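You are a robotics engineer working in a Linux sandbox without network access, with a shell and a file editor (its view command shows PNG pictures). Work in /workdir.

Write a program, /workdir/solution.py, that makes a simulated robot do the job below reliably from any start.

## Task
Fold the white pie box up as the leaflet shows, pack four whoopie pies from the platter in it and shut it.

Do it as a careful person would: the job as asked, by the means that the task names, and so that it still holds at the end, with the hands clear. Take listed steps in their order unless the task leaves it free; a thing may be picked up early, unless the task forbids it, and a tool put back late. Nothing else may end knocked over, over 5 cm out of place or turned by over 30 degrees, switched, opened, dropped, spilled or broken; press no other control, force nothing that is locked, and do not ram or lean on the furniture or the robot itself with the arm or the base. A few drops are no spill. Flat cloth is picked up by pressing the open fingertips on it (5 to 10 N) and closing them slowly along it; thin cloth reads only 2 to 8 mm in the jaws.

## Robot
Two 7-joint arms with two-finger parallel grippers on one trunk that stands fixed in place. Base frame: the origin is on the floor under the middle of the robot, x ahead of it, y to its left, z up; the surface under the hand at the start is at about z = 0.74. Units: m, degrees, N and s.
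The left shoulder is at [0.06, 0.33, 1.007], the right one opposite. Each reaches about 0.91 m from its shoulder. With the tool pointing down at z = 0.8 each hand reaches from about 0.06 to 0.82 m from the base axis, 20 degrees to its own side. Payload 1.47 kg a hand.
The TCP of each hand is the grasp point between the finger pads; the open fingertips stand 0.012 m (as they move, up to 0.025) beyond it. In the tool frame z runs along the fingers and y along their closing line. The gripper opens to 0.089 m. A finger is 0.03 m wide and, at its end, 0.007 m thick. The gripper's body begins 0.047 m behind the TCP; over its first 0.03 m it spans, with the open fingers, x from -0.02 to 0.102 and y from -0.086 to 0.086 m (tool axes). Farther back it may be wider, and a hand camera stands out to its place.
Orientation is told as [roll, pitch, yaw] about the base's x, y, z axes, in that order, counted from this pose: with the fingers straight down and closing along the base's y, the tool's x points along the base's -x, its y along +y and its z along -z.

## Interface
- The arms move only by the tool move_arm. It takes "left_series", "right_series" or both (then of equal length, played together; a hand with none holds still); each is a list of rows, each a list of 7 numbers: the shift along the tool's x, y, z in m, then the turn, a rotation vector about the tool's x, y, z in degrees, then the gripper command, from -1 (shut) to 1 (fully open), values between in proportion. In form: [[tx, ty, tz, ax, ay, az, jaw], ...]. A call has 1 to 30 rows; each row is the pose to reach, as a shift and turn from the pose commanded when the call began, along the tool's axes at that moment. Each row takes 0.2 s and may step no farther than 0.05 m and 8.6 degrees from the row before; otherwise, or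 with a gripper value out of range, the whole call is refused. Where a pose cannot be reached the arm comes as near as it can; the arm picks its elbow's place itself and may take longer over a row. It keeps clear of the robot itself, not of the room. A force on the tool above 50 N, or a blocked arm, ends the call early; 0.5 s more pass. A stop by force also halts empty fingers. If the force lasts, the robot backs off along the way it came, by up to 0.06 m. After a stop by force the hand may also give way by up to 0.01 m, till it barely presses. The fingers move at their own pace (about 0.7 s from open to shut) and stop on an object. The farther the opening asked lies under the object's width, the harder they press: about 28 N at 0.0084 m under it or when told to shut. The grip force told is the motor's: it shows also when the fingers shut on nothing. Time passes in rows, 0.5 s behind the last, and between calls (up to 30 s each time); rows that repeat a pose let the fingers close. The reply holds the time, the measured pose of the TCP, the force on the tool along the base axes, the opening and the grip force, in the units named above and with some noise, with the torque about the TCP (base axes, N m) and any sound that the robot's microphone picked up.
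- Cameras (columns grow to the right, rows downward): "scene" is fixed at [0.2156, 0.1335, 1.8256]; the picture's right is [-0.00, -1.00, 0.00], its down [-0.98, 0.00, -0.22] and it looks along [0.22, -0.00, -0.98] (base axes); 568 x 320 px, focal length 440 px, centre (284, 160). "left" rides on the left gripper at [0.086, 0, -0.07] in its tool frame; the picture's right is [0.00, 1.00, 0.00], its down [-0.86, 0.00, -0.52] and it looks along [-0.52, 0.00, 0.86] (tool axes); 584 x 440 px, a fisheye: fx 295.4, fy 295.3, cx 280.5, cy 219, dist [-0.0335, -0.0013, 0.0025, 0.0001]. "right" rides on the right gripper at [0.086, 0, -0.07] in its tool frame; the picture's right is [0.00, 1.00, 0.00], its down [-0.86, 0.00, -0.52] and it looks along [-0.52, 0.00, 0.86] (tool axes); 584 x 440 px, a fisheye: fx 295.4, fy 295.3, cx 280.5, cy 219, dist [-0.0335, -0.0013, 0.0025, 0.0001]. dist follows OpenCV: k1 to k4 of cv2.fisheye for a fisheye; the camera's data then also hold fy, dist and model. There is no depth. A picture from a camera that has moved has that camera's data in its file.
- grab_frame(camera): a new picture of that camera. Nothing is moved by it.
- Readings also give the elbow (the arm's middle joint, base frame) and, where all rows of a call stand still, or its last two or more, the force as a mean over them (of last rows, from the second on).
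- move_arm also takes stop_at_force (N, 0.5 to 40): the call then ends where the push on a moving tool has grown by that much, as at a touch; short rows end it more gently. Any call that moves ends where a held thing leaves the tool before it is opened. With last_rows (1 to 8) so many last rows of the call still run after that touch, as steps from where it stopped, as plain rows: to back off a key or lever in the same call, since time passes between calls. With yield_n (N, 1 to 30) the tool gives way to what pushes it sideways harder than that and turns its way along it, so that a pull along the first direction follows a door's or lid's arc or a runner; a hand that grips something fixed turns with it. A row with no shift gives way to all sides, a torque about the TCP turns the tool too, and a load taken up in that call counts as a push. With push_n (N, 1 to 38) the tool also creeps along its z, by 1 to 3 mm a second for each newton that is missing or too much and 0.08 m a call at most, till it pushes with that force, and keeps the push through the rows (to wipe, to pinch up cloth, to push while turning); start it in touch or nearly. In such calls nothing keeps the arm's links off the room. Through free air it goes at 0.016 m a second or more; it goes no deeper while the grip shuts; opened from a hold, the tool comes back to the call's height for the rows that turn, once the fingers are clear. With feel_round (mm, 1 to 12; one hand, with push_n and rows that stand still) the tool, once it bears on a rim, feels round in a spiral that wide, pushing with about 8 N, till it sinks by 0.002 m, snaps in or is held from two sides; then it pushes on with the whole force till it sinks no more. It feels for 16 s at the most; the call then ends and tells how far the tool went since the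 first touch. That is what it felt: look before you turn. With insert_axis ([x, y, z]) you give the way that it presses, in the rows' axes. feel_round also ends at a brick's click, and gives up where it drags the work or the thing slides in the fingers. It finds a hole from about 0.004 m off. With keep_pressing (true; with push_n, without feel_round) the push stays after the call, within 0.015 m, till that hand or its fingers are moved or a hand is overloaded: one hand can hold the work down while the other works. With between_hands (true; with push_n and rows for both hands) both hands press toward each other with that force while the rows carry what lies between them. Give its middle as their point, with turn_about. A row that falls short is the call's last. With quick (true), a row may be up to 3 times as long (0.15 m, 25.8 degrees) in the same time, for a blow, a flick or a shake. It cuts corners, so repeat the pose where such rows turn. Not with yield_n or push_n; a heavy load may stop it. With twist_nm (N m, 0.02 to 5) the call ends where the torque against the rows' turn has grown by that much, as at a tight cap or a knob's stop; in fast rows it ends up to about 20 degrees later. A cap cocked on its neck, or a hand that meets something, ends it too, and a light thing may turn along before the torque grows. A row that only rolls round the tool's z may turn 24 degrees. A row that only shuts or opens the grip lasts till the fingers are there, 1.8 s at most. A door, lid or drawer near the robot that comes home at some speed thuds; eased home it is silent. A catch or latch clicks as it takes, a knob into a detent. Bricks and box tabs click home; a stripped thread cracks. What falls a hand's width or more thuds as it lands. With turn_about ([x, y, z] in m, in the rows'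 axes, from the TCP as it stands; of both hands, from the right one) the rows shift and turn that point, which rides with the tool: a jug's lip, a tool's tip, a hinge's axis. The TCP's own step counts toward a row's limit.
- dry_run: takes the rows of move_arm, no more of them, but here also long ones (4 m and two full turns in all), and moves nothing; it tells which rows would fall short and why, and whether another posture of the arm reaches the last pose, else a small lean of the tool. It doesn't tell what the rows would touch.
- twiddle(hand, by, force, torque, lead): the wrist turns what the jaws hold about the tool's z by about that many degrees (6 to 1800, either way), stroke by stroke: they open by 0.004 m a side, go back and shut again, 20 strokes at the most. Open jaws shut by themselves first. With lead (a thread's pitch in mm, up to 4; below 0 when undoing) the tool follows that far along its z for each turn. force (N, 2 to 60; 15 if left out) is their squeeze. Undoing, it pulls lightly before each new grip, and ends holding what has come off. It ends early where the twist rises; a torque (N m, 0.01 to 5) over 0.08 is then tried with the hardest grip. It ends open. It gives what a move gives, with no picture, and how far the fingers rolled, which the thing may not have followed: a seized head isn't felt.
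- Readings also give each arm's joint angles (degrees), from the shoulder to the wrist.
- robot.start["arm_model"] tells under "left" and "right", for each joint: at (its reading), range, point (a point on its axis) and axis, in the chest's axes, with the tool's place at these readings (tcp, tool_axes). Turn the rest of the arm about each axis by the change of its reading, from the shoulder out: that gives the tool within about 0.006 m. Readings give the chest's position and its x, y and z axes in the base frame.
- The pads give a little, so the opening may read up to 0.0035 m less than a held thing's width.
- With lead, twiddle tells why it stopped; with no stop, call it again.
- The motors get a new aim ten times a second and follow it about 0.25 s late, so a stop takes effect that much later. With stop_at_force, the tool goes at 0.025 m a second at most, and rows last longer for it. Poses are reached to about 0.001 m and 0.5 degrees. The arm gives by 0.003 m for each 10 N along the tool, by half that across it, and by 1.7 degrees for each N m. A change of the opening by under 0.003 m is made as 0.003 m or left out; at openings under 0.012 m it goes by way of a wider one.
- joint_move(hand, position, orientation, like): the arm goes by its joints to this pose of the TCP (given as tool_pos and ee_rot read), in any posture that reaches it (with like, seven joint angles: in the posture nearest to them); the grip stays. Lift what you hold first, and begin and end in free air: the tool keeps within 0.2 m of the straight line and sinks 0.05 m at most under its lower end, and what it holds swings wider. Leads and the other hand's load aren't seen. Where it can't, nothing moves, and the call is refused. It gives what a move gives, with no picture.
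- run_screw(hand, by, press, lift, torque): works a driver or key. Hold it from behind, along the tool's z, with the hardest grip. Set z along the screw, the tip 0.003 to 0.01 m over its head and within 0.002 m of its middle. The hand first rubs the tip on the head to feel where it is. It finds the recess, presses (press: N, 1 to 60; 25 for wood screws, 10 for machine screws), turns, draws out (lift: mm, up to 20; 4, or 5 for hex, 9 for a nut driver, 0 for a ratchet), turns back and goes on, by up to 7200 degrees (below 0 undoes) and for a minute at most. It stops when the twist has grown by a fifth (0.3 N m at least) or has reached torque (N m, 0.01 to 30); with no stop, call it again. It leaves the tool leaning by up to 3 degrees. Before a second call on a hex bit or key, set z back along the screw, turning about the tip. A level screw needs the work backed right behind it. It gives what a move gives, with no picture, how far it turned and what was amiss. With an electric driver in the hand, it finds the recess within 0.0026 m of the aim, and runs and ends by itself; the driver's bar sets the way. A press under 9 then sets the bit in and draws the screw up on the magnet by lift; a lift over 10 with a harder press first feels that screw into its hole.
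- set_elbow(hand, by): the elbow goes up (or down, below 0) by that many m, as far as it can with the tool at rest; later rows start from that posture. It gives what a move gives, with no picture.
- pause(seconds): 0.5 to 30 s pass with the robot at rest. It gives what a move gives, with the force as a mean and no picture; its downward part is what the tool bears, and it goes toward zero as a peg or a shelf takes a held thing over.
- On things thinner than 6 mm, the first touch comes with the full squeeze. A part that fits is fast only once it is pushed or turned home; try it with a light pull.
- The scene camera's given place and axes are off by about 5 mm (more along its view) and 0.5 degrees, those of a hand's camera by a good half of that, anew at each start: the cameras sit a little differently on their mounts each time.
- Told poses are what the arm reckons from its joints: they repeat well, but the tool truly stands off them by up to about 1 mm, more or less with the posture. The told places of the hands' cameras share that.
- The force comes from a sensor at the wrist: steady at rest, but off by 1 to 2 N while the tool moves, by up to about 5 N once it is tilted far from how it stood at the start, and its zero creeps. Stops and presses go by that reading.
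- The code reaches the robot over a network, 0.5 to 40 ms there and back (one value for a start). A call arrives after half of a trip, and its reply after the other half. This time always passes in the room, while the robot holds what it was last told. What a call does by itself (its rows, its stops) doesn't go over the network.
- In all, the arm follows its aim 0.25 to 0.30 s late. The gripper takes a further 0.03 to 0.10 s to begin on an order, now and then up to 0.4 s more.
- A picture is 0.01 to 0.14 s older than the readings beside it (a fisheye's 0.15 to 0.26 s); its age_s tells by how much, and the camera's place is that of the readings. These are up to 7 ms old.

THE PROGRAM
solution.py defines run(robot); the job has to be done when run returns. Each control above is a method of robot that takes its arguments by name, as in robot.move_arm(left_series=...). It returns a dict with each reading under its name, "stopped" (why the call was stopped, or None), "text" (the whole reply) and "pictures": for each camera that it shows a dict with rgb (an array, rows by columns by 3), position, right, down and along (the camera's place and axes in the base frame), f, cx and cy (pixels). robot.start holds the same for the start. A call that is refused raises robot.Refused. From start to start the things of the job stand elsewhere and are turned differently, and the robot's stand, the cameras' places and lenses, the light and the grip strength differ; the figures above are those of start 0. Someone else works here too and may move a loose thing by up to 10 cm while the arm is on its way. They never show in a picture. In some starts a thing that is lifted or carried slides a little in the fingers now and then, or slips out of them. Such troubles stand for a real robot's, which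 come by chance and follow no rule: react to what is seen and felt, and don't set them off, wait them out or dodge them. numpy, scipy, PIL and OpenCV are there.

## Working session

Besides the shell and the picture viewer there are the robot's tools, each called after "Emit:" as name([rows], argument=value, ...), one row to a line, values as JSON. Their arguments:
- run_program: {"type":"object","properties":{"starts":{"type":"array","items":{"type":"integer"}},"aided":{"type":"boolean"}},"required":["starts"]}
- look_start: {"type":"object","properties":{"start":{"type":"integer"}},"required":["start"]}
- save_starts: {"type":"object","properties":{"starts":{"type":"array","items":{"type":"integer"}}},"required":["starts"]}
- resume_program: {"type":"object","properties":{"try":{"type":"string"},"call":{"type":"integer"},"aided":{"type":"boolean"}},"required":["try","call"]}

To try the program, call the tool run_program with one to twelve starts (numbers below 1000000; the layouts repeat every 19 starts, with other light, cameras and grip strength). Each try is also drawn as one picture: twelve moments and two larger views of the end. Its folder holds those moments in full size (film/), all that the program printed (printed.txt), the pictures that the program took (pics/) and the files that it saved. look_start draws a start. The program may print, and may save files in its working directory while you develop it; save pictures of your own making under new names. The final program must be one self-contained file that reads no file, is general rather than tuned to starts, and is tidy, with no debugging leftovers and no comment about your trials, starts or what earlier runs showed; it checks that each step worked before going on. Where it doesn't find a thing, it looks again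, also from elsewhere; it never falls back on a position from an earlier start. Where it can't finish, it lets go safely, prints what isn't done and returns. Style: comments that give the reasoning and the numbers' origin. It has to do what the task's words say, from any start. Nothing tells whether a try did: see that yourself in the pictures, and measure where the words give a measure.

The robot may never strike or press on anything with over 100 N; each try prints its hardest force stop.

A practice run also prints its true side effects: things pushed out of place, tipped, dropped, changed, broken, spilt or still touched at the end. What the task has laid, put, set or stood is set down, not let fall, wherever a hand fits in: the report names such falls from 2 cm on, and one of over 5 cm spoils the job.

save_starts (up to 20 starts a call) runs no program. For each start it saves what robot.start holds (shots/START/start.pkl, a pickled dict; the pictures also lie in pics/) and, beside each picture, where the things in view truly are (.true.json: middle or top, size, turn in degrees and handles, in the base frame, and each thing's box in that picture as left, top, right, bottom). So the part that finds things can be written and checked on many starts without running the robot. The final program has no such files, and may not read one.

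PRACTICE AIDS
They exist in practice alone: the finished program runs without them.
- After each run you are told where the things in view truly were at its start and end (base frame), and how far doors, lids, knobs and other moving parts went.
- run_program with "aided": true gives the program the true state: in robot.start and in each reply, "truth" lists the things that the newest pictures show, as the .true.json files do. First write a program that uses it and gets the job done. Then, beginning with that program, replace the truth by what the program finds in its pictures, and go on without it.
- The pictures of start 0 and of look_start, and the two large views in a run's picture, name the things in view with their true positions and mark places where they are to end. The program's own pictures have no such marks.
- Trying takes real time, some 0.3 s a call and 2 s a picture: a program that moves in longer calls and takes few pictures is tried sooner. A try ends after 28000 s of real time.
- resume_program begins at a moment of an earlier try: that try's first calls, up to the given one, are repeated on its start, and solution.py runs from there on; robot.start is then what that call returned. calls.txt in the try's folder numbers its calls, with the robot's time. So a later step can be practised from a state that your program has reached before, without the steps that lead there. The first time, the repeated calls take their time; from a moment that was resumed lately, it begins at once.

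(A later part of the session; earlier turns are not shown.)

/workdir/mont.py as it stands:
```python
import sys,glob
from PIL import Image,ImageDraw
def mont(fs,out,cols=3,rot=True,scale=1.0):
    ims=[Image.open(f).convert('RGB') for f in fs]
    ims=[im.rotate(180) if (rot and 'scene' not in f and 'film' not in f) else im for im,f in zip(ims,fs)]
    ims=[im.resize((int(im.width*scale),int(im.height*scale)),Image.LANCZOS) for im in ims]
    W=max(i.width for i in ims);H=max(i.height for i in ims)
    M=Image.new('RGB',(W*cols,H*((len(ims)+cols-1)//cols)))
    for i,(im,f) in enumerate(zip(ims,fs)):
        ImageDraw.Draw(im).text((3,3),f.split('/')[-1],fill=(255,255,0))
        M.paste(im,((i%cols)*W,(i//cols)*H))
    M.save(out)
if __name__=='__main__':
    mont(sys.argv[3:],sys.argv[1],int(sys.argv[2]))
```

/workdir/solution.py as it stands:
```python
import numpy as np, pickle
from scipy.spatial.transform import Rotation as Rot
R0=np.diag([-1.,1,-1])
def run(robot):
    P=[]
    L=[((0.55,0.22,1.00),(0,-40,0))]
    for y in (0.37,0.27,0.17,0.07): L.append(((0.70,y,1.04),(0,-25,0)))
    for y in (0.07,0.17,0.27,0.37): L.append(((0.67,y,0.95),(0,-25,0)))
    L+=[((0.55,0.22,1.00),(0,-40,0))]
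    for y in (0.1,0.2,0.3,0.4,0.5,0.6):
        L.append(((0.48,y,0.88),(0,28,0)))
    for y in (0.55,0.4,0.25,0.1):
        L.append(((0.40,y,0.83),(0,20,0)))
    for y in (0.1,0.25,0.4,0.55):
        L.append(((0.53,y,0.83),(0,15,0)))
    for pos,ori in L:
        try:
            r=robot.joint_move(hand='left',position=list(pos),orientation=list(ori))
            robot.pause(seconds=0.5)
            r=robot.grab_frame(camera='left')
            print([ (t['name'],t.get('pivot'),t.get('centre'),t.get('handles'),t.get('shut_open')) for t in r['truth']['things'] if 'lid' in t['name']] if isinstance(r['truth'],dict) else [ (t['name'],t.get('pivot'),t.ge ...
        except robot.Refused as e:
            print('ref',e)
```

View /tmp/m1.png

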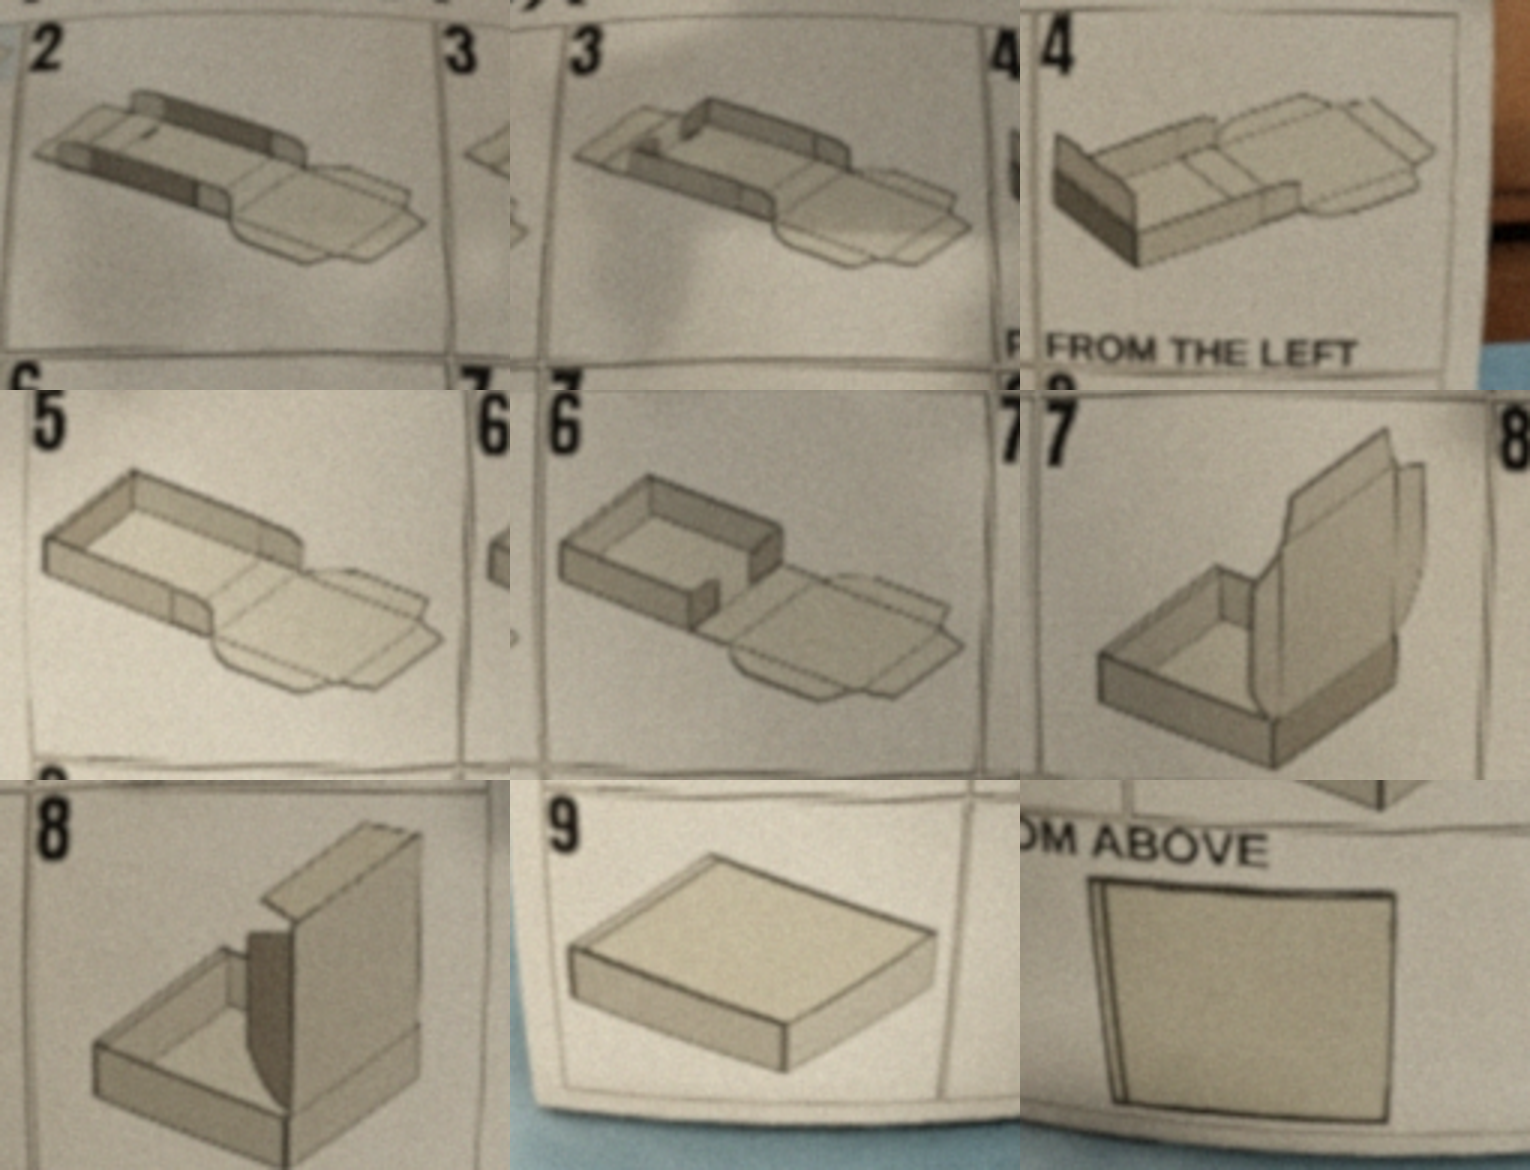

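View /tmp/m2.png

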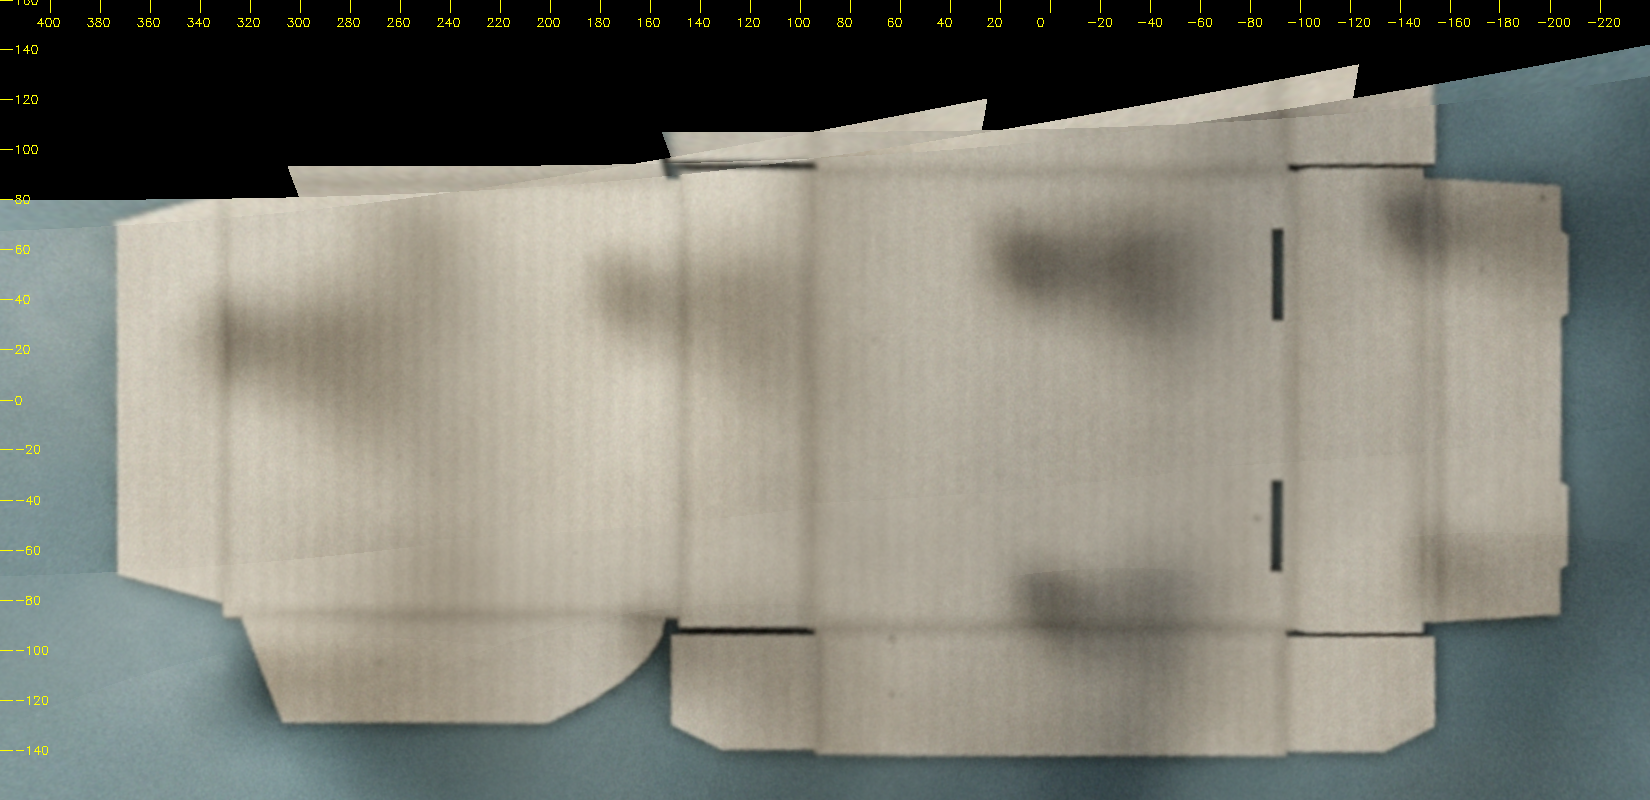

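```bash
cd /workdir; mkdir -p dev; cat > dev/lib0.py <<'E'
import numpy as np, pickle
from scipy.spatial.transform import Rotation as Rot
R0=np.diag([-1.,1,-1])
A=lambda *a: np.array(a,float)
def rx(d): return Rot.from_euler('x',d,degrees=True).as_matrix()
def ry(d): return Rot.from_euler('y',d,degrees=True).as_matrix()
def rz(d): return Rot.from_euler('z',d,degrees=True).as_matrix()
def rpy(e): return Rot.from_euler('xyz',e,degrees=True).as_matrix()@R0
def torpy(R): return Rot.from_matrix(R@R0).as_euler('xyz',degrees=True)
def tip(w): return 0.012+np.sqrt(0.055**2-(w/2-0.009)**2)-0.04204
WMAX=0.0889
class Bot:
    def __init__(s,robot):
        s.r=robot; s.last=robot.start; s.cmd={}; s.w={}; s.T={}
        for h in ('left','right'):
            s.sync(h); s.w[h]=robot.start[h+'_opening'] if robot.start[h+'_opening']>0.004 else 0.
        s.take(robot.start)
    def take(s,r):
        if 'left_tool_pos' in r: s.last=r
        t=r.get('truth')
        if t:
            for x in (t['things'] if isinstance(t,dict) else t): s.T[x['name'].replace('white pie box ','')]=x
        return r
    def meas(s,h): return np.array(s.last[h+'_tool_pos']),rpy(s.last[h+'_ee_rot'])
    def force(s,h): return np.array(s.last.get(h+'_mean force',s.last[h+'_wrist_force']))
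    def sync(s,h): s.cmd[h]=s.meas(h)
    def play(s,paths,**kw):
        n=max(len(p) for p in paths.values())
        paths={h:list(p)+[p[-1]]*(n-len(p)) for h,p in paths.items()}
        for i in range(0,n,30):
            a={}
            for h,p in paths.items():
                p0,Q=s.cmd[h]
                a[h+'_series']=[[*map(float,Q.T@(q-p0)),*map(float,Rot.from_matrix(Q.T@R).as_rotvec(degrees=True)),float(np.clip(2*w/WMAX-1,-1,1))] for q,R,w in p[i:i+30]]
            r=s.take(s.r.move_arm(**a,**kw))
            for h,p in paths.items():
                q,R,w=p[i:i+30][-1]; s.cmd[h]=(q,R); s.w[h]=w
            if r['stopped'] or 'push_n' in kw:
                for h in paths: s.cmd[h]=(s.meas(h)[0],s.cmd[h][1] if np.linalg.norm(Rot.from_matrix(s.cmd[h][1].T@s.meas(h)[1]).as_rotvec(degrees=True))<1 else s.meas(h)[1])
            extra=[l for l in r['text'].split('\n') if not l.startswith(('left_','right_','time_s','chest','left joints','right joints'))]
            if extra: print('   >>',extra)
            if r['stopped']: break
        return r
    def line(s,h,way,step=0.03,turn=6,start=None):
        p0,Q=start or s.cmd[h]; out=[]; w0=s.w[h]
        for wp in way:
            p,R=wp[0],wp[1]; w=wp[2] if len(wp)>2 else w0
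            rv=Rot.from_matrix(Q.T@R).as_rotvec()
            n=max(1,int(np.ceil(max(np.linalg.norm(p-p0)/step,np.degrees(np.linalg.norm(rv))/turn)-1e-6)))
            for k in range(1,n+1): out.append((p0+(p-p0)*k/n,Q@Rot.from_rotvec(rv*k/n).as_matrix(),w))
            p0,Q,w0=p,R,w
        return out
    def go(s,h,way,step=0.03,turn=6,hold=0,**kw):
        L=s.line(h,way,step,turn); return s.play({h:L+[L[-1]]*hold},**kw)
    def jaw(s,h,w): return s.play({h:[(*s.cmd[h],w)]})
    def rel(s,h,d,**kw): return s.go(h,[(s.cmd[h][0]+np.array(d,float),s.cmd[h][1])],**kw)
    def jm(s,h,p,R,like=None):
        k={} if like is None else dict(like=[float(x) for x in like])
        r=s.take(s.r.joint_move(hand=h,position=[float(x) for x in p],orientation=[float(x) for x in torpy(R)],**k)); s.cmd[h]=(np.array(p,float),R); return r
    def pic(s,c): return s.take(s.r.grab_frame(camera=c))['pictures'][c]
    def pause(s,t=0.5): return s.take(s.r.pause(seconds=t))
    def rep(s,h,m=''):
        p,R=s.meas(h); print(m,h[0],'t%.1f'%s.last['time_s'],np.round(p*1000,1),'err',np.round((p-s.cmd[h][0])*1000,1),'F',np.round(s.force(h),2),'w',s.last[h+'_opening'],s.last[h+'_grip_force'])
    def ang(s,m=''):
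        print(m,{k:v['now'] for k,v in s.T.items() if 'now' in v and abs(v['now'])>0.5},s.T['white pie box']['centre'],s.T['white pie box']['yaw'],s.T['white pie box']['tilt'])
E
cat > dev/e1.py <<'E'
def run(robot):
    b=Bot(robot)
    B=rz(-5.38); C=A(0.443,0.244,0.74)
    W=lambda u,v,z: C+B@A(u,v,z)
    b.jaw('right',0); b.jaw('left',0)
    # left: touch base
    RL=B@rx(-30)@rz(90)@R0
    print(RL[:,2])
    RL=B@rz(0)@R0
    t=tip(0)
    b.go('left',[(W(0,0.06,0.012+t),RL)],hold=2); b.rep('left')
    for k in range(14):
        b.rel('left',(0,0,-0.001),hold=3); b.rep('left',k)
        if b.force('left')[2]>8: break
    for k in range(6):
        b.rel('left',(0,0.001*(1+k),0),hold=3); b.rep('left',k)
    b.pic('left'); b.ang()
    b.rel('left',(0,-0.021,0),step=0.004,hold=3); b.rep('left')
    b.pic('left'); b.ang()
    b.rel('left',(0,0,0.03))
    b.go('left',[(W(-0.17,0.06,0.03+t),RL),(W(-0.17,0.06,0.006+t),RL)],hold=2); b.rep('left')
    for k in range(14):
        b.rel('left',(0,0,-0.001),hold=3); b.rep('left',k)
        if b.force('left')[2]>8: break
    for k in range(4):
        b.rel('left',(0,0.001*(1+k),0),hold=3); b.rep('left',k)
    b.rel('left',(0,0,0.01))
    r=b.rel('left',(0,0,-0.02),step=0.001,stop_at_force=2); b.rep('left'); print(r['text'])
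    b.pause(); b.rep('left')
    b.rel('left',(0,0,0.02))
    r=b.rel('left',(0,0,-0.03),step=0.005,stop_at_force=2); b.rep('left')
    b.pause(); b.rep('left')
    r=b.go('left',[b.cmd['left']],hold=5,push_n=5); b.rep('left'); print(r['text'])
    b.rel('left',(0,0,0.05))
    b.pic('left')
    r=robot.dry_run(left_series=[[0,0,-0.1,0,0,0,1],[0.0,0,-0.1,0,-80,0,1],[-0.8,0,0,0,0,0,1]]); print(r)
E
cat dev/lib0.py dev/e1.py > solution.py
```

```text
(no output)
```

Emit:
run_program(starts=[0], aided=true)

```text
start 0: the program ran to its end; ended at 63 s after 49 calls; force stops 0; side effects: none; picture: runs/004_start0/film.png
truly, at the start (base frame, m): white pie box middle [0.443, 0.244, 0.741], turned -5.0 degrees; whoopie pie middle [0.549, -0.105, 0.766], turned 172.0 degrees; white pie box inside top [0.443, 0.246, 0.743], turned -5.0 degrees; whoopie pie middle [0.598, -0.183, 0.766], turned 102.0 degrees; whoopie pie middle [0.476, -0.151, 0.766], turned -118.0 degrees; whoopie pie middle [0.525, -0.229, 0.766], turned 32.0 degrees; white pie box front wall middle [0.431, 0.122, 0.741], turned to -0.0 degrees (shut 90.0, open 0.0); white pie box wall top middle [0.428, 0.093, 0.741], turned to -0.0 degrees (shut 90.0, open 0.0); platter middle [0.537, -0.167, 0.746], turned 32.0 degrees; white pie box inner wall middle [0.426, 0.065, 0.741], turned to 0.0 degrees (shut 90.0, open 0.0); white pie box right front ear middle [0.548, 0.111, 0.741], turned to -0.0 degrees (shut 90.0, open 0.0); white pie box left front ear middle [0.315, 0.133, 0.741], turned to -0.0 degrees (shut 90.0, open 0.0); white pie box right side middle [0.559, 0.233, 0.741], turned to 0.0 degrees (shut 90.0, open 0.0); white pie box left side middle [0.326, 0.255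, 0.741], turned to 0.0 degrees (shut 90.0, open 0.0); white pie box back wall middle [0.454, 0.366, 0.741], turned to -0.0 degrees (shut 90.0, open 0.0); leaflet middle [0.745, 0.223, 0.873], turned -92.0 degrees
truly, at the end (base frame, m): white pie box middle [0.445, 0.244, 0.742], turned -5.0 degrees; whoopie pie middle [0.549, -0.105, 0.766], turned 172.0 degrees; white pie box inside top [0.445, 0.246, 0.743], turned -5.0 degrees; whoopie pie middle [0.598, -0.183, 0.766], turned 102.0 degrees; whoopie pie middle [0.476, -0.151, 0.766], turned -118.0 degrees; whoopie pie middle [0.525, -0.229, 0.766], turned 32.0 degrees; white pie box left back ear middle [0.34, 0.376, 0.742], turned to 0.0 degrees (shut 90.0, open 0.0); white pie box left side middle [0.328, 0.255, 0.742], turned to 0.0 degrees (shut 90.0, open 0.0); white pie box back wall middle [0.456, 0.366, 0.742], turned to -0.0 degrees (shut 90.0, open 0.0); white pie box left lid wing middle [0.361, 0.496, 0.742], turned to 0.0 degrees (shut 90.0, open 0.0); white pie box left front ear middle [0.317, 0.133, 0.742], turned to 0.0 degrees (shut 90.0, open 0.0); white pie box lid middle [0.467, 0.482, 0.741], turned to -0.0 degrees (shut 90.0, open 0.0); white pie box front wall middle [0.433, 0.122, 0.742], turned to 0.0 degrees (shut 90.0, open 0.0); white pie box wall top middle [0.431, 0.094, 0.742], turned to -0.0 degrees (shut 90.0, open 0.0); platter middle [0.537, -0.167, 0.746], turned 32.0 degrees; white pie box right back ear middle [0.573, 0.354, 0.742], turned to 0.0 degrees (shut 90.0, open 0.0)
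truly, parts that move: white pie box front wall turns from 90 (shut) to 0 (open) degrees: -0 at the start, -0 to -0 on the way, 0 at the end; white pie box wall top turns from 90 (shut) to 0 (open) degrees: -0 at the start, -0 to -0 on the way, -0 at the end; white pie box inner wall turns from 90 (shut) to 0 (open) degrees: 0 at the start, 0 to 0 on the way, -0 at the end; white pie box right front ear turns from 90 (shut) to 0 (open) degrees: -0 at the start, -0 to -0 on the way, -0 at the end; white pie box left front ear turns from 90 (shut) to 0 (open) degrees: -0 at the start, -0 to -0 on the way, 0 at the end; white pie box right side turns from 90 (shut) to 0 (open) degrees: 0 at the start, 0 to 0 on the way, 0 at the end; white pie box left side turns from 90 (shut) to 0 (open) degrees: 0 at the start, 0 to 0 on the way, 0 at the end; white pie box back wall turns from 90 (shut) to 0 (open) degrees: -0 at the start, -0 to -0 on the way, -0 at the end
e': 'white pie box inside', 'top': [0.445, 0.246, 0.743], 'size': [0.156, 0.156], 'yaw': -5.0}, {'name': 'whoopie pie', 'centre': [0.598, -0.183, 0.766], 'size': [0.054, 0.054, 0.028], 'yaw': 102.0, 'tilt': 0, 'foot_top_z': [0.752, 0.78]}, {'name': 'whoopie pie', 'centre': [0.476, -0.151, 0.766], 'size': [0.054, 0.054, 0.028], 'yaw': -118.0, 'tilt': 0, 'foot_top_z': [0.752, 0.78]}, {'name': 'whoopie pie', 'centre': [0.525, -0.229, 0.766], 'size': [0.054, 0.054, 0.028], 'yaw': 32.0, 'tilt': 0, 'foot_top_z': [0.752, 0.78]}, {'name': 'white pie box left back ear', 'centre': [0.34, 0.376, 0.742], 'handles': [[0.352, 0.397, 0.742]], 'moves': 'turns', 'axis': [1.0, -0.09, 0.0], 'pivot': [0.336, 0.348, 0.742], 'now': 0.0, 'shut_open': [90.0, 0.0]}, {'name': 'white pie box left side', 'centre': [0.328, 0.255, 0.742], 'moves':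 'turns', 'axis': [0.09, 1.0, 0.0], 'pivot': [0.354, 0.253, 0.742], 'now': 0.0, 'shut_open': [90.0, 0.0]}, {'name': 'white pie box back wall', 'centre': [0.456, 0.366, 0.742], 'moves': 'turns', 'axis': [1.0, -0.09, 0.0], 'pivot': [0.454, 0.34, 0.742], 'now': -0.0, 'shut_open': [90.0, 0.0]}, {'name': 'white pie box left lid wing', 'centre': [0.361, 0.496, 0.742], 'handles': [[0.347, 0.509, 0.742]], 'moves': 'turns', 'axis': [0.09, 1.0, 0.0], 'pivot': [0.38, 0.491, 0.741], 'now': 0.0, 'shut_open': [90.0, 0.0]}, {'name': 'white pie box left front ear', 'centre': [0.317, 0.133, 0.742], 'handles': [[0.325, 0.11, 0.742]], 'moves': 'turns', 'axis': [-1.0, 0.09, 0.0], 'pivot': [0.319, 0.162, 0.742], 'now': 0.0, 'shut_open': [90.0, 0.0]}, {'name': 'white pie box lid', 'centre': [0.467, 0.482, 0.741], 'moves': 'turns', 'axis': [1.0, -0.09, 0.0], 'pivot': [0.459, 0.391, 0.741], 'now': -0.0, 'shut_open': [90.0, 0.0]}, {'name': 'white pie box front wall', 'centre': [0.433, 0.122, 0.742], 'moves': 'turns', 'axis': [-1.0, 0.09, 0.0], 'pivot': [0.436, 0.148, 0.741], 'now': 0.0, 'shut_open': [90.0, 0.0]}, {'name': 'white pie box wall top', 'centre': [0.431, 0.094, 0.742], 'moves': 'turns', 'axis': [-1.0, 0.09, 0.0], 'pivot': [0.431, 0.097, 0.742], 'now': -0.0, 'shut_open': [90.0, 0.0]}, {'name': 'platter', 'centre': [0.537, -0.167, 0.746], 'size': [0.175, 0.19, 0.012], 'yaw': 32.0, 'tilt': 0, 'foot_top_z': [0.74, 0.752]}, {'name': 'white pie box right back ear', 'centre': [0.573, 0.354, 0.742], 'handles': [[0.57, 0.377, 0.742]], 'moves': 'turns', 'axis': [1.0, -0.09, 0.0], 'pivot': [0.571, 0.326, 0.742], 'now': 0.0, 'shut_open': [90.0, 0.0]}], 'pictures': {}}
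```

```bash
cd /workdir; cat $(ls -d runs/* | tail -1)/printed.txt | cut -c1-1200 | grep -v "^right_\|^chest"
```

```text
[-0.0468804  -0.49779738 -0.8660254 ]
 l t6.9 [449.2 303.9 776.2] err [ 0.6  0.2 -0. ] F [ 0.14  0.41 -0.02] w 0.0 22.4
0 l t8.2 [448.8 303.4 775.2] err [ 0.2 -0.3 -0. ] F [-0.05  0.1   0.16] w 0.0 22.5
1 l t9.6 [448.8 303.7 774.1] err [ 0.2 -0.  -0.1] F [-0.08  0.41  0.3 ] w 0.0 22.4
2 l t10.9 [448.8 303.5 773.1] err [ 0.2 -0.2 -0.1] F [-0.31  0.32 -0.06] w 0.0 22.5
3 l t12.2 [448.8 303.6 772. ] err [ 0.2 -0.1 -0.2] F [-0.46  0.39 -0.06] w 0.0 22.4
4 l t13.5 [448.8 303.5 771. ] err [ 0.2 -0.2 -0.2] F [-0.44  0.22 -0.17] w 0.0 22.6
5 l t14.9 [448.9 303.4 770. ] err [ 0.3 -0.3 -0.2] F [-0.49  0.09  0.03] w 0.0 23.0
6 l t16.2 [448.8 303.6 769. ] err [ 0.2 -0.1 -0.2] F [-0.44  0.32  0.12] w 0.0 22.7
7 l t17.5 [449.  303.8 768. ] err [ 0.4  0.1 -0.2] F [-0.25  0.15 -0.17] w 0.0 22.6
8 l t18.8 [449.  303.9 767.5] err [0.4 0.2 0.3] F [-0.45  0.55  1.44] w 0.0 22.1
9 l t20.1 [448.9 303.8 767.7] err [0.3 0.1 1.5] F [-0.82  0.69  2.9 ] w 0.0 21.9
10 l t21.5 [449.  303.7 767.7] err [ 0.4 -0.   2.5] F [-1.8   1.11  5.63] w 0.0 22.2
11 l t22.8 [449.  303.7 767.6] err [ 0.4 -0.   3.4] F [-2.78  1.55  8.45] w 0.0 21.7
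0 l t24.1 [449.  303.8 767.6] err [ 0.4 -0.9  3.4] F [-2.61 -0.04  8.21] w 0.0 21.7
1 l t25.4 [449.3 304.3 767.4] err [ 0.7 -2.4  3.2] F [-1.74 -2.4   7.67] w 0.0 22.2
2 l t26.8 [449.8 306.8 767.4] err [ 1.2 -2.9  3.2] F [-0.93 -2.61  7.23] w 0.0 22.4
3 l t28.1 [449.7 311.3 767.5] err [ 1.1 -2.4  3.3] F [-0.32 -2.18  6.83] w 0.0 21.6
4 l t29.4 [449.9 316.4 767.6] err [ 1.3 -2.3  3.4] F [-0.02 -2.18  6.9 ] w 0.0 22.2
5 l t30.7 [449.6 322.3 767.5] err [ 1.  -2.4  3.3] F [-0.36 -2.11  6.95] w 0.0 21.8
 {} [0.444, 0.259, 0.741] -5.0 0
 l t33.1 [450.1 304.9 767.5] err [1.5 1.2 3.3] F [0.91 3.06 7.12] w 0.0 21.9
 {} [0.445, 0.244, 0.741] -5.0 0
 l t36.1 [279.8 319.5 770. ] err [ 0.4 -0.2 -0.2] F [ 0.49  0.25 -0.41] w 0.0 22.7
0 l t37.4 [279.8 319.2 769. ] err [ 0.4 -0.5 -0.2] F [ 0.04  0.38 -0.09] w 0.0 22.1
1 l t38.8 [279.9 319.1 768.3] err [ 0.5 -0.6  0.1] F [ 0.27  0.14 -0.24] w 0.0 22.4
2 l t40.1 [279.8 319.4 767.1] err [ 0.4 -0.3 -0.1] F [0.22 0.12 0.04] w 0.0 22.9
3 l t41.4 [279.9 319.3 766.3] err [ 0.5 -0.4  0.1] F [ 0.12  0.22 -0.02] w 0.0 23.1
4 l t42.7 [279.7 319.4 764.9] err [ 0.3 -0.3 -0.3] F [ 0.25  0.2  -0.3 ] w 0.0 22.7
5 l t44.0 [279.8 319.2 764.3] err [ 0.4 -0.5  0.1] F [0.29 0.15 0.47] w 0.0 22.6
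6 l t45.4 [279.8 319.2 764.3] err [ 0.4 -0.5  1.1] F [-0.78  0.68  3.86] w 0.0 22.8
7 l t46.7 [279.8 319.2 764.3] err [ 0.4 -0.5  2.1] F [-2.19  1.19  7.95] w 0.0 22.7
8 l t48.0 [279.9 319.2 764.3] err [ 0.5 -0.5  3.1] F [-3.54  1.64 11.79] w 0.0 23.1
0 l t49.3 [279.9 319.3 764.3] err [ 0.5 -1.4  3.1] F [-2.84 -0.95 11.47] w 0.0 23.6
1 l t50.6 [279.9 319.6 764.3] err [ 0.5 -3.1  3.1] F [-1.52 -5.59 10.84] w 0.0 22.9
2 l t52.0 [280.3 322.9 764.4] err [ 0.9 -2.8  3.2] F [-1.38 -5.71 10.75] w 0.0 22.6
3 l t53.3 [280.  326.9 764.3] err [ 0.6 -2.8  3.1] F [-1.42 -5.72 10.57] w 0.0 22.4
   >> ["stopped in row 9 (left hand): the force on the tool changed by as much as was asked; the commanded pose now lies on the row's line, as far along as the tool got"]
 l t56.4 [279.6 329.7 764.3] err [0. 0. 0.] F [0.  0.4 0.4] w 0.0 22.6
time_s: 56.4
left_tool_pos: [0.2796, 0.3297, 0.7643]
left_ee_rot: [-0.1, 0.0, -5.4]
left_wrist_force: [0.0, 0.4, 0.4]
left_moment: [-0.05, 0.0, 0.0]
left_opening: 0.0
left_grip_force: 22.6
left_joint angles: [53.1, -46.1, -75.5, 173.3, -69.5, 48.1, -141.0]
left_elbow: [-0.0208, 0.5219, 1.219]
left joints allow a turn about the tool's z of: [40.0, -360.0]
stopped in row 9 (left hand): the force on the tool changed by as much as was asked; the commanded pose now lies on the row's line, as far along as the tool got
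 l t57.4 [279.5 329.7 764.3] err [-0.1  0.   0. ] F [0.   0.51 0.15] w 0.0 23.0
   >> ["stopped in row 6 (left hand): the force on the tool changed by as much as was asked; the commanded pose now lies on the row's line, as far along as the tool got"]
 l t59.8 [279.6 329.5 764.1] err [0. 0. 0.] F [0.1 0.1 0.4] w 0.0 22.6
 l t60.8 [279.7 329.5 764.1] err [0.1 0.  0. ] F [0.19 0.27 0.46] w 0.0 22.7
 l t62.5 [279.8 329.4 764.1] err [0. 0. 0.] F [-1.34  0.64  5.21] w 0.0 23.1
time_s: 62.5
left_tool_pos: [0.2798, 0.3294, 0.7641]
left_ee_rot: [0.0, 0.0, -5.4]
left_wrist_force: [-1.2, 0.6, 4.4]
left_mean force: [-1.34, 0.64, 5.21]
left_moment: [-0.03, 0.05, 0.01]
left_opening: 0.0
left_grip_force: 23.1
left_joint angles: [52.9, -45.3, -75.1, 173.3, -69.0, 47.3, -141.3]
left_elbow: [-0.019, 0.519, 1.223]
left joints allow a turn about the tool's z of: [40.0, -360.0]
{'stopped': None, 'text': 'left hand would fall short: row 2, 3 (row 2: joint 2, 4 at its end (1 is at the shoulder); short by 0.001 m and 55.0 degrees; no clear posture reaches the last pose from here)', 'left hand would fall short': 'row 2, 3 (row 2: joint 2, 4 at its end (1 is at the shoulder); short by 0.001 m and 55.0 degrees; no clear posture reaches the last pose from here)', 'truth': [{'name': 'white pie box', 'centre': [0.445, 0.244, 0.742], 'size': [0.183, 0.193, 0.003], 'yaw': -5.0, 'tilt': 0, 'foot_top_z': [0.74, 0.743]}, {'name': 'whoopie pie', 'centre': [0.549, -0.105, 0.766], 'size': [0.054, 0.054, 0.028], 'yaw': 172.0, 'tilt': 0, 'foot_top_z': [0.752, 0.78]}, {'name': 'white pie box inside', 'top': [0.445, 0.246, 0.743], 'size': [0.156, 0.156], 'yaw': -5.0}, {'name': 'whoopie pie', 'centre': [0.598, -0.183, 0.766], 'size': [0.054, 0.054, 0.028], 'yaw': 102.0, 'tilt': 0, 'foot_top_z': [0.752, 0.78]}, {'name':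 'whoopie pie', 'centre': [0.476, -0.151, 0.766], 'size': [0.054, 0.054, 0.028], 'yaw': -118.0, 'tilt': 0, 'foot_top_z': [0.752, 0.78]}, {'name': 'whoopie pie', 'centre': [0.525, -0.229, 0.766], 'size': [0.054, 0.054, 0.028], 'yaw': 32.0, 'tilt': 0, 'foot_top_z':
```

```bash
cd /workdir; cat > dev/e2.py <<'E'
def run(robot):
    b=Bot(robot)
    B=rz(-5.38); C=A(0.443,0.244,0.74)
    W=lambda u,v,z: C+B@A(u,v,z)
    b.play({h:[(*b.cmd[h],0)] for h in ('left','right')})
    t=tip(0)
    RL=B@rx(-30)@R0
    def at(u,v,z,R): return W(u,v,z)-t*R[:,2]
    b.go('left',[(at(0.04,0.08,0.1,RL),RL),(at(0.04,0.08,0.02,RL),RL)],hold=2); b.rep('left')
    b.rel('left',(0,0,-0.03),step=0.005,stop_at_force=2); b.rep('left')
    b.rel('left',(0,0,-0.005),step=0.002,hold=3); b.rep('left')
    RR=B@R0
    b.go('right',[(at(-0.17,-0.04,0.10,RR),RR),(at(-0.17,-0.04,0.012,RR),RR)],hold=2); b.rep('right')
    b.rel('right',(0,0,-0.03),step=0.005,stop_at_force=2); b.rep('right')
    z0=b.cmd['right'][0][2]
    b.rel('right',(0,0,0.0005),hold=2); b.rep('right')
    b.rel('right',B@A(0.02,0,0),step=0.002,stop_at_force=2); b.rep('right')
    b.pic('right'); b.ang()
    b.rel('right',B@A(0.001,0,0),hold=3); b.rep('right')
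    p0=b.cmd['right'][0]; print('u',B.T@(p0-C))
    L=0.0505
    for a in list(range(3,31,3))+list(range(36,61,6)):
        r=np.radians(a)
        b.go('right',[(p0+B@A(L*(1-np.cos(r)),0,L*np.sin(r)),RR)],step=0.002,hold=3); b.rep('right',a); b.ang()
    b.pic('right')
    b.rel('right',B@A(-0.03,0,0),step=0.005,hold=3);b.pic('right'); b.ang()
E
cat dev/lib0.py dev/e2.py > solution.py
cat > last.sh <<'E'
#!/bin/bash
d=$(ls -d runs/* | tail -1); echo $d; cut -c1-${1:-260} $d/printed.txt; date
E
chmod +x last.sh
```

```text
(no output)
```

Emit:
run_program(starts=[0], aided=true)

```text
start 0: the program ran to its end; ended at 45 s after 28 calls; force stops 0; side effects: pie box is still touched; picture: runs/005_start0/film.png
truly, at the start (base frame, m): white pie box middle [0.443, 0.244, 0.741], turned -5.0 degrees; whoopie pie middle [0.549, -0.105, 0.766], turned 172.0 degrees; white pie box inside top [0.443, 0.246, 0.743], turned -5.0 degrees; whoopie pie middle [0.598, -0.183, 0.766], turned 102.0 degrees; whoopie pie middle [0.476, -0.151, 0.766], turned -118.0 degrees; whoopie pie middle [0.525, -0.229, 0.766], turned 32.0 degrees; white pie box front wall middle [0.431, 0.122, 0.741], turned to -0.0 degrees (shut 90.0, open 0.0); white pie box wall top middle [0.428, 0.093, 0.741], turned to -0.0 degrees (shut 90.0, open 0.0); platter middle [0.537, -0.167, 0.746], turned 32.0 degrees; white pie box inner wall middle [0.426, 0.065, 0.741], turned to 0.0 degrees (shut 90.0, open 0.0); white pie box right front ear middle [0.548, 0.111, 0.741], turned to -0.0 degrees (shut 90.0, open 0.0); white pie box left front ear middle [0.315, 0.133, 0.741], turned to -0.0 degrees (shut 90.0, open 0.0); white pie box right side middle [0.559, 0.233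, 0.741], turned to 0.0 degrees (shut 90.0, open 0.0); white pie box left side middle [0.326, 0.255, 0.741], turned to 0.0 degrees (shut 90.0, open 0.0); white pie box back wall middle [0.454, 0.366, 0.741], turned to -0.0 degrees (shut 90.0, open 0.0); leaflet middle [0.745, 0.223, 0.873], turned -92.0 degrees
truly, at the end (base frame, m): white pie box middle [0.445, 0.244, 0.742], turned -5.0 degrees; whoopie pie middle [0.549, -0.105, 0.766], turned 172.0 degrees; white pie box inside top [0.445, 0.246, 0.743], turned -5.0 degrees; whoopie pie middle [0.598, -0.183, 0.766], turned 102.0 degrees; whoopie pie middle [0.476, -0.151, 0.766], turned -118.0 degrees; whoopie pie middle [0.525, -0.229, 0.766], turned 32.0 degrees; white pie box back wall middle [0.455, 0.366, 0.741], turned to -0.0 degrees (shut 90.0, open 0.0); white pie box right back ear middle [0.572, 0.355, 0.742], turned to 0.0 degrees (shut 90.0, open 0.0); white pie box left side middle [0.328, 0.254, 0.741], turned to -0.0 degrees (shut 90.0, open 0.0); white pie box left front ear middle [0.318, 0.132, 0.742], turned to 0.0 degrees (shut 90.0, open 0.0); white pie box right side middle [0.562, 0.234, 0.742], turned to 0.0 degrees (shut 90.0, open 0.0); white pie box lid middle [0.466, 0.482, 0.741], turned to 0.0 degrees (shut 90.0, open 0.0); white pie box left back ear middle [0.339, 0.376, 0.742], turned to 0.0 degrees (shut 90.0, open 0.0); white pie box right lid wing middle [0.573, 0.477, 0.742], turned to 0.0 degrees (shut 90.0, open 0.0); white pie box front wall middle [0.434, 0.122, 0.742], turned to 0.0 degrees (shut 90.0, open 0.0); white pie box wall top middle [0.432, 0.093, 0.742], turned to -0.0 degrees (shut 90.0, open 0.0)
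truly, parts that move: white pie box front wall turns from 90 (shut) to 0 (open) degrees: -0 at the start, -0 to -0 on the way, 0 at the end; white pie box wall top turns from 90 (shut) to 0 (open) degrees: -0 at the start, -0 to -0 on the way, -0 at the end; white pie box inner wall turns from 90 (shut) to 0 (open) degrees: 0 at the start, 0 to 0 on the way, 0 at the end; white pie box right front ear turns from 90 (shut) to 0 (open) degrees: -0 at the start, -0 to -0 on the way, 0 at the end; white pie box left front ear turns from 90 (shut) to 0 (open) degrees: -0 at the start, -0 to -0 on the way, 0 at the end; white pie box right side turns from 90 (shut) to 0 (open) degrees: 0 at the start, 0 to 0 on the way, 0 at the end; white pie box left side turns from 90 (shut) to 0 (open) degrees: 0 at the start, 0 to 0 on the way, -0 at the end; white pie box back wall turns from 90 (shut) to 0 (open) degrees: -0 at the start, -0 to -0 on the way, -0 at the end
 4 (right hand): the force on the tool changed by as much as was asked; the commanded pose now lies on the row's line, as far along as the tool got"]
 r t14.0 [270.3 220.3 764.3] err [0. 0. 0.] F [0.3 0.4 0.3] w 0.0 22.5
 r t15.1 [270.2 219.9 764.3] err [-0.1 -0.4 -0.5] F [0.2  0.03 0.2 ] w 0.0 22.5
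   >> ["stopped in row 9 (right hand): the force on the tool changed by as much as was asked; the commanded pose now lies on the row's line, as far along as the tool got"]
 r t17.4 [283.6 218.3 764.5] err [0. 0. 0.] F [-0.2 -0.2 -0.1] w 0.0 22.7
 {} [0.445, 0.244, 0.741] -5.0 0
 r t18.7 [284.1 218.5 764.3] err [-0.5  0.3 -0.2] F [ 0.05 -0.36  0.09] w 0.0 22.6
u [-0.15528815 -0.04053226  0.0245    ]
3 r t20.2 [284.2 218.5 767.1] err [-0.5  0.3 -0. ] F [ 0.12 -0.22 -0.25] w 0.0 22.5
 {} [0.445, 0.244, 0.742] -5.0 0
6 r t21.8 [284.3 218.4 769.7] err [-0.6  0.2 -0.1] F [-0.06 -0.08 -0.04] w 0.0 22.7
 {} [0.445, 0.244, 0.742] -5.0 0
9 r t23.3 [284.2 218.7 772.3] err [-1.   0.6 -0.1] F [-0.14 -0.07 -0.19] w 0.0 22.7
 {} [0.445, 0.244, 0.742] -5.0 0
12 r t24.8 [285.1 218.2 775.5] err [-0.6  0.1  0.5] F [-0.05 -0.12  0.11] w 0.0 22.8
 {} [0.445, 0.244, 0.742] -5.0 0
15 r t26.3 [286.3 218.  777.6] err [-0. -0.  0.] F [ 0.04  0.02 -0.09] w 0.0 22.1
 {} [0.445, 0.244, 0.742] -5.0 0
18 r t27.8 [287.1 218.  779.9] err [ 0.   0.  -0.2] F [-0.05 -0.09  0.01] w 0.0 22.9
 {} [0.445, 0.244, 0.742] -5.0 0
21 r t29.4 [287.  218.2 782.2] err [-0.9  0.3 -0.4] F [-0.07  0.03 -0.19] w 0.0 22.8
 {} [0.445, 0.244, 0.742] -5.0 0
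24 r t30.9 [288.3 218.  784.8] err [-0.6  0.2 -0.2] F [ 0.17 -0.03 -0.15] w 0.0 22.8
 {} [0.445, 0.244, 0.742] -5.0 0
27 r t32.4 [289.4 217.9 787.3] err [-0.7  0.2 -0.1] F [-0.04 -0.12  0.08] w 0.0 22.6
 {} [0.445, 0.244, 0.742] -5.0 0
30 r t33.9 [290.5 218.  789.5] err [-0.8  0.4 -0.2] F [ 0.23 -0.26 -0.06] w 0.0 22.5
 {} [0.445, 0.244, 0.742] -5.0 0
36 r t35.6 [294.  217.9 794.4] err [-0.2  0.6  0.2] F [ 0.31 -0.09 -0.29] w 0.0 22.9
 {} [0.445, 0.244, 0.742] -5.0 0
42 r t37.4 [297.  217.4 798.6] err [-0.5  0.4  0.3] F [ 0.02 -0.23 -0.29] w 0.0 22.5
 {} [0.445, 0.244, 0.742] -5.0 0
48 r t39.1 [300.7 217.4 802. ] err [-0.5  0.8 -0. ] F [-0.02 -0.05 -0.22] w 0.0 22.6
 {} [0.445, 0.244, 0.742] -5.0 0
54 r t40.8 [304.4 216.6 805.5] err [-0.9  0.3  0.1] F [-0.27 -0.11 -0.26] w 0.0 22.6
 {} [0.445, 0.244, 0.742] -5.0 0
60 r t42.5 [309.2 215.8 807.9] err [-0.5 -0.  -0.3] F [ 0.14 -0.1  -0.29] w 0.0 23.1
 {} [0.445, 0.244, 0.742] -5.0 0
 {} [0.445, 0.244, 0.742] -5.0 0
```

```bash
cd /workdir; ./last.sh; d=$(ls -d runs/* | tail -1); python3 mont.py /tmp/m1.png 3 $(ls $d/pics/*right.png | tail -3)
```

```text
runs/005_start0
 l t4.7 [491.7 331.5 781. ] err [ 0.2 -0.5  0. ] F [0.5  1.33 0.42] w 0.0 22.8
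   >> ["stopped in row 5 (left hand): the force on the tool changed by as much as was asked; the commanded pose now lies on the row's line, as far along as the tool got"]
 l t6.2 [491.8 331.1 766.7] err [0. 0. 0.] F [0.4 1.2 2.1] w 0.0 22.2
 l t7.9 [491.8 331.  765.8] err [ 0.  -0.1  4.1] F [-2.51  2.16 10.11] w 0.0 22.3
 r t12.6 [270.8 220.2 776.3] err [0.8 0.1 0.1] F [ 0.14  0.05 -0.65] w 0.0 22.8
   >> ["stopped in row 4 (right hand): the force on the tool changed by as much as was asked; the commanded pose now lies on the row's line, as far along as the tool got"]
 r t14.0 [270.3 220.3 764.3] err [0. 0. 0.] F [0.3 0.4 0.3] w 0.0 22.5
 r t15.1 [270.2 219.9 764.3] err [-0.1 -0.4 -0.5] F [0.2  0.03 0.2 ] w 0.0 22.5
   >> ["stopped in row 9 (right hand): the force on the tool changed by as much as was asked; the commanded pose now lies on the row's line, as far along as the tool got"]
 r t17.4 [283.6 218.3 764.5] err [0. 0. 0.] F [-0.2 -0.2 -0.1] w 0.0 22.7
 {} [0.445, 0.244, 0.741] -5.0 0
 r t18.7 [284.1 218.5 764.3] err [-0.5  0.3 -0.2] F [ 0.05 -0.36  0.09] w 0.0 22.6
u [-0.15528815 -0.04053226  0.0245    ]
3 r t20.2 [284.2 218.5 767.1] err [-0.5  0.3 -0. ] F [ 0.12 -0.22 -0.25] w 0.0 22.5
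 {} [0.445, 0.244, 0.742] -5.0 0
6 r t21.8 [284.3 218.4 769.7] err [-0.6  0.2 -0.1] F [-0.06 -0.08 -0.04] w 0.0 22.7
 {} [0.445, 0.244, 0.742] -5.0 0
9 r t23.3 [284.2 218.7 772.3] err [-1.   0.6 -0.1] F [-0.14 -0.07 -0.19] w 0.0 22.7
 {} [0.445, 0.244, 0.742] -5.0 0
12 r t24.8 [285.1 218.2 775.5] err [-0.6  0.1  0.5] F [-0.05 -0.12  0.11] w 0.0 22.8
 {} [0.445, 0.244, 0.742] -5.0 0
15 r t26.3 [286.3 218.  777.6] err [-0. -0.  0.] F [ 0.04  0.02 -0.09] w 0.0 22.1
 {} [0.445, 0.244, 0.742] -5.0 0
18 r t27.8 [287.1 218.  779.9] err [ 0.   0.  -0.2] F [-0.05 -0.09  0.01] w 0.0 22.9
 {} [0.445, 0.244, 0.742] -5.0 0
21 r t29.4 [287.  218.2 782.2] err [-0.9  0.3 -0.4] F [-0.07  0.03 -0.19] w 0.0 22.8
 {} [0.445, 0.244, 0.742] -5.0 0
24 r t30.9 [288.3 218.  784.8] err [-0.6  0.2 -0.2] F [ 0.17 -0.03 -0.15] w 0.0 22.8
 {} [0.445, 0.244, 0.742] -5.0 0
27 r t32.4 [289.4 217.9 787.3] err [-0.7  0.2 -0.1] F [-0.04 -0.12  0.08] w 0.0 22.6
 {} [0.445, 0.244, 0.742] -5.0 0
30 r t33.9 [290.5 218.  789.5] err [-0.8  0.4 -0.2] F [ 0.23 -0.26 -0.06] w 0.0 22.5
 {} [0.445, 0.244, 0.742] -5.0 0
36 r t35.6 [294.  217.9 794.4] err [-0.2  0.6  0.2] F [ 0.31 -0.09 -0.29] w 0.0 22.9
 {} [0.445, 0.244, 0.742] -5.0 0
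42 r t37.4 [297.  217.4 798.6] err [-0.5  0.4  0.3] F [ 0.02 -0.23 -0.29] w 0.0 22.5
 {} [0.445, 0.244, 0.742] -5.0 0
48 r t39.1 [300.7 217.4 802. ] err [-0.5  0.8 -0. ] F [-0.02 -0.05 -0.22] w 0.0 22.6
 {} [0.445, 0.244, 0.742] -5.0 0
54 r t40.8 [304.4 216.6 805.5] err [-0.9  0.3  0.1] F [-0.27 -0.11 -0.26] w 0.0 22.6
 {} [0.445, 0.244, 0.742] -5.0 0
60 r t42.5 [309.2 215.8 807.9] err [-0.5 -0.  -0.3] F [ 0.14 -0.1  -0.29] w 0.0 23.1
 {} [0.445, 0.244, 0.742] -5.0 0
 {} [0.445, 0.244, 0.742] -5.0 0
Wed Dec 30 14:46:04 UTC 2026
```

View /tmp/m1.png

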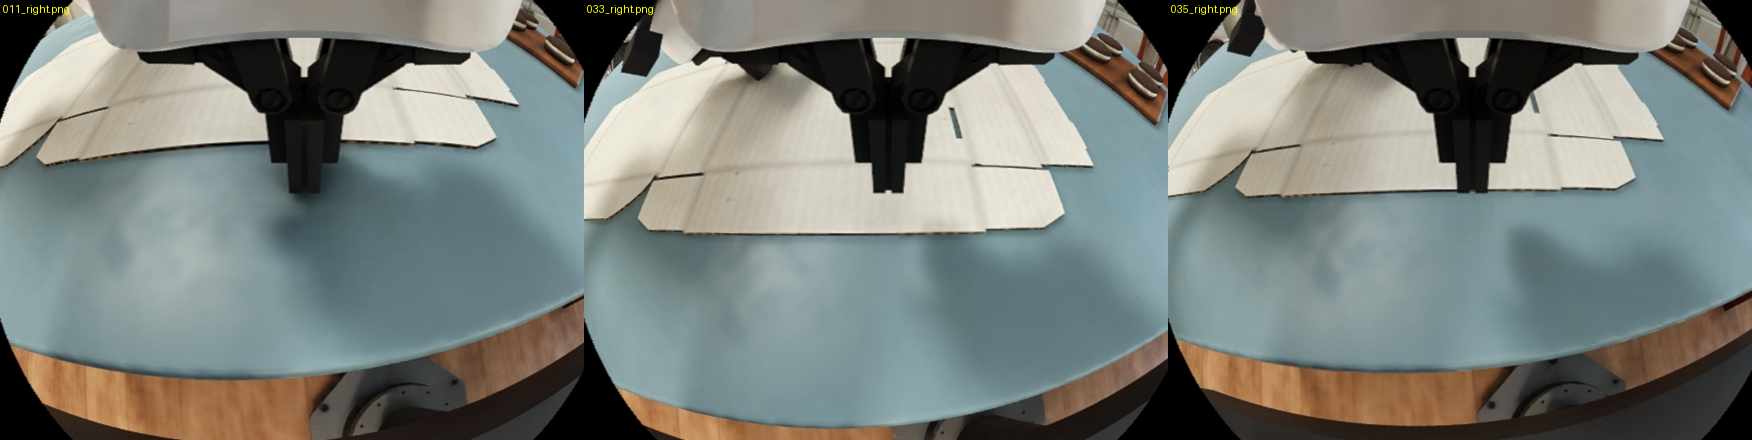

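```bash
cd /workdir; cat >> dev/lib0.py <<'E'
_log=open('log.txt','w')
def print(*a):
    _log.write(' '.join(str(x) for x in a)+'\n'); _log.flush()
E
sed -i "s/if extra: print('   >>',extra)/if extra: print('   >>',[e[:150].replace('the force on the tool changed by as much as was asked','force').split('; the commanded')[0] for e in extra])/" dev/lib0.py
cat > last.sh <<'E'
#!/bin/bash
d=$(ls -d runs/* | tail -1); echo $d; cut -c1-${1:-260} $d/log.txt $d/printed.txt; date
E
cat > dev/e2.py <<'E'
def run(robot):
    b=Bot(robot)
    B=rz(-5.38); C=A(0.443,0.244,0.74)
    W=lambda u,v,z: C+B@A(u,v,z)
    b.play({h:[(*b.cmd[h],0)] for h in ('left','right')})
    t=tip(0)
    RL=B@rx(-30)@R0
    def at(u,v,z,R): return W(u,v,z)-t*R[:,2]
    b.go('left',[(at(0.04,0.06,0.1,RL),RL),(at(0.04,0.06,0.02,RL),RL)],hold=2); b.rep('left')
    b.rel('left',(0,0,-0.03),step=0.005,stop_at_force=2); b.rep('left')
    b.rel('left',(0,0,-0.009),step=0.002,hold=3); b.rep('left')
    RR=B@R0
    b.go('right',[(at(-0.17,-0.0,0.10,RR),RR),(at(-0.17,-0.0,0.012,RR),RR)],hold=2); b.rep('right')
    b.rel('right',(0,0,-0.03),step=0.005,stop_at_force=2); b.rep('right')
    z0=b.cmd['right'][0][2]
    b.rel('right',(0,0,0.0005),hold=2); b.rep('right')
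    b.rel('right',B@A(0.02,0,0),step=0.002,stop_at_force=2); b.rep('right')
    for k in range(6):
        b.rel('right',B@A(0.001,0,0),hold=3); b.rep('right'); b.ang()
        if b.force('right')[0]<-6: break
    p0=b.cmd['right'][0]; print('u',B.T@(p0-C))
    L=0.0505
    for a in list(range(3,31,3))+list(range(36,61,6)):
        r=np.radians(a)
        b.go('right',[(p0+B@A(L*(1-np.cos(r)),0,L*np.sin(r)),RR)],step=0.002,hold=3); b.rep('right',a); b.ang()
    b.pic('right')
    b.rel('right',B@A(-0.03,0,0),step=0.005,hold=3);b.pic('right'); b.ang()
E
cat dev/lib0.py dev/e2.py > solution.py
```

```text
(no output)
```

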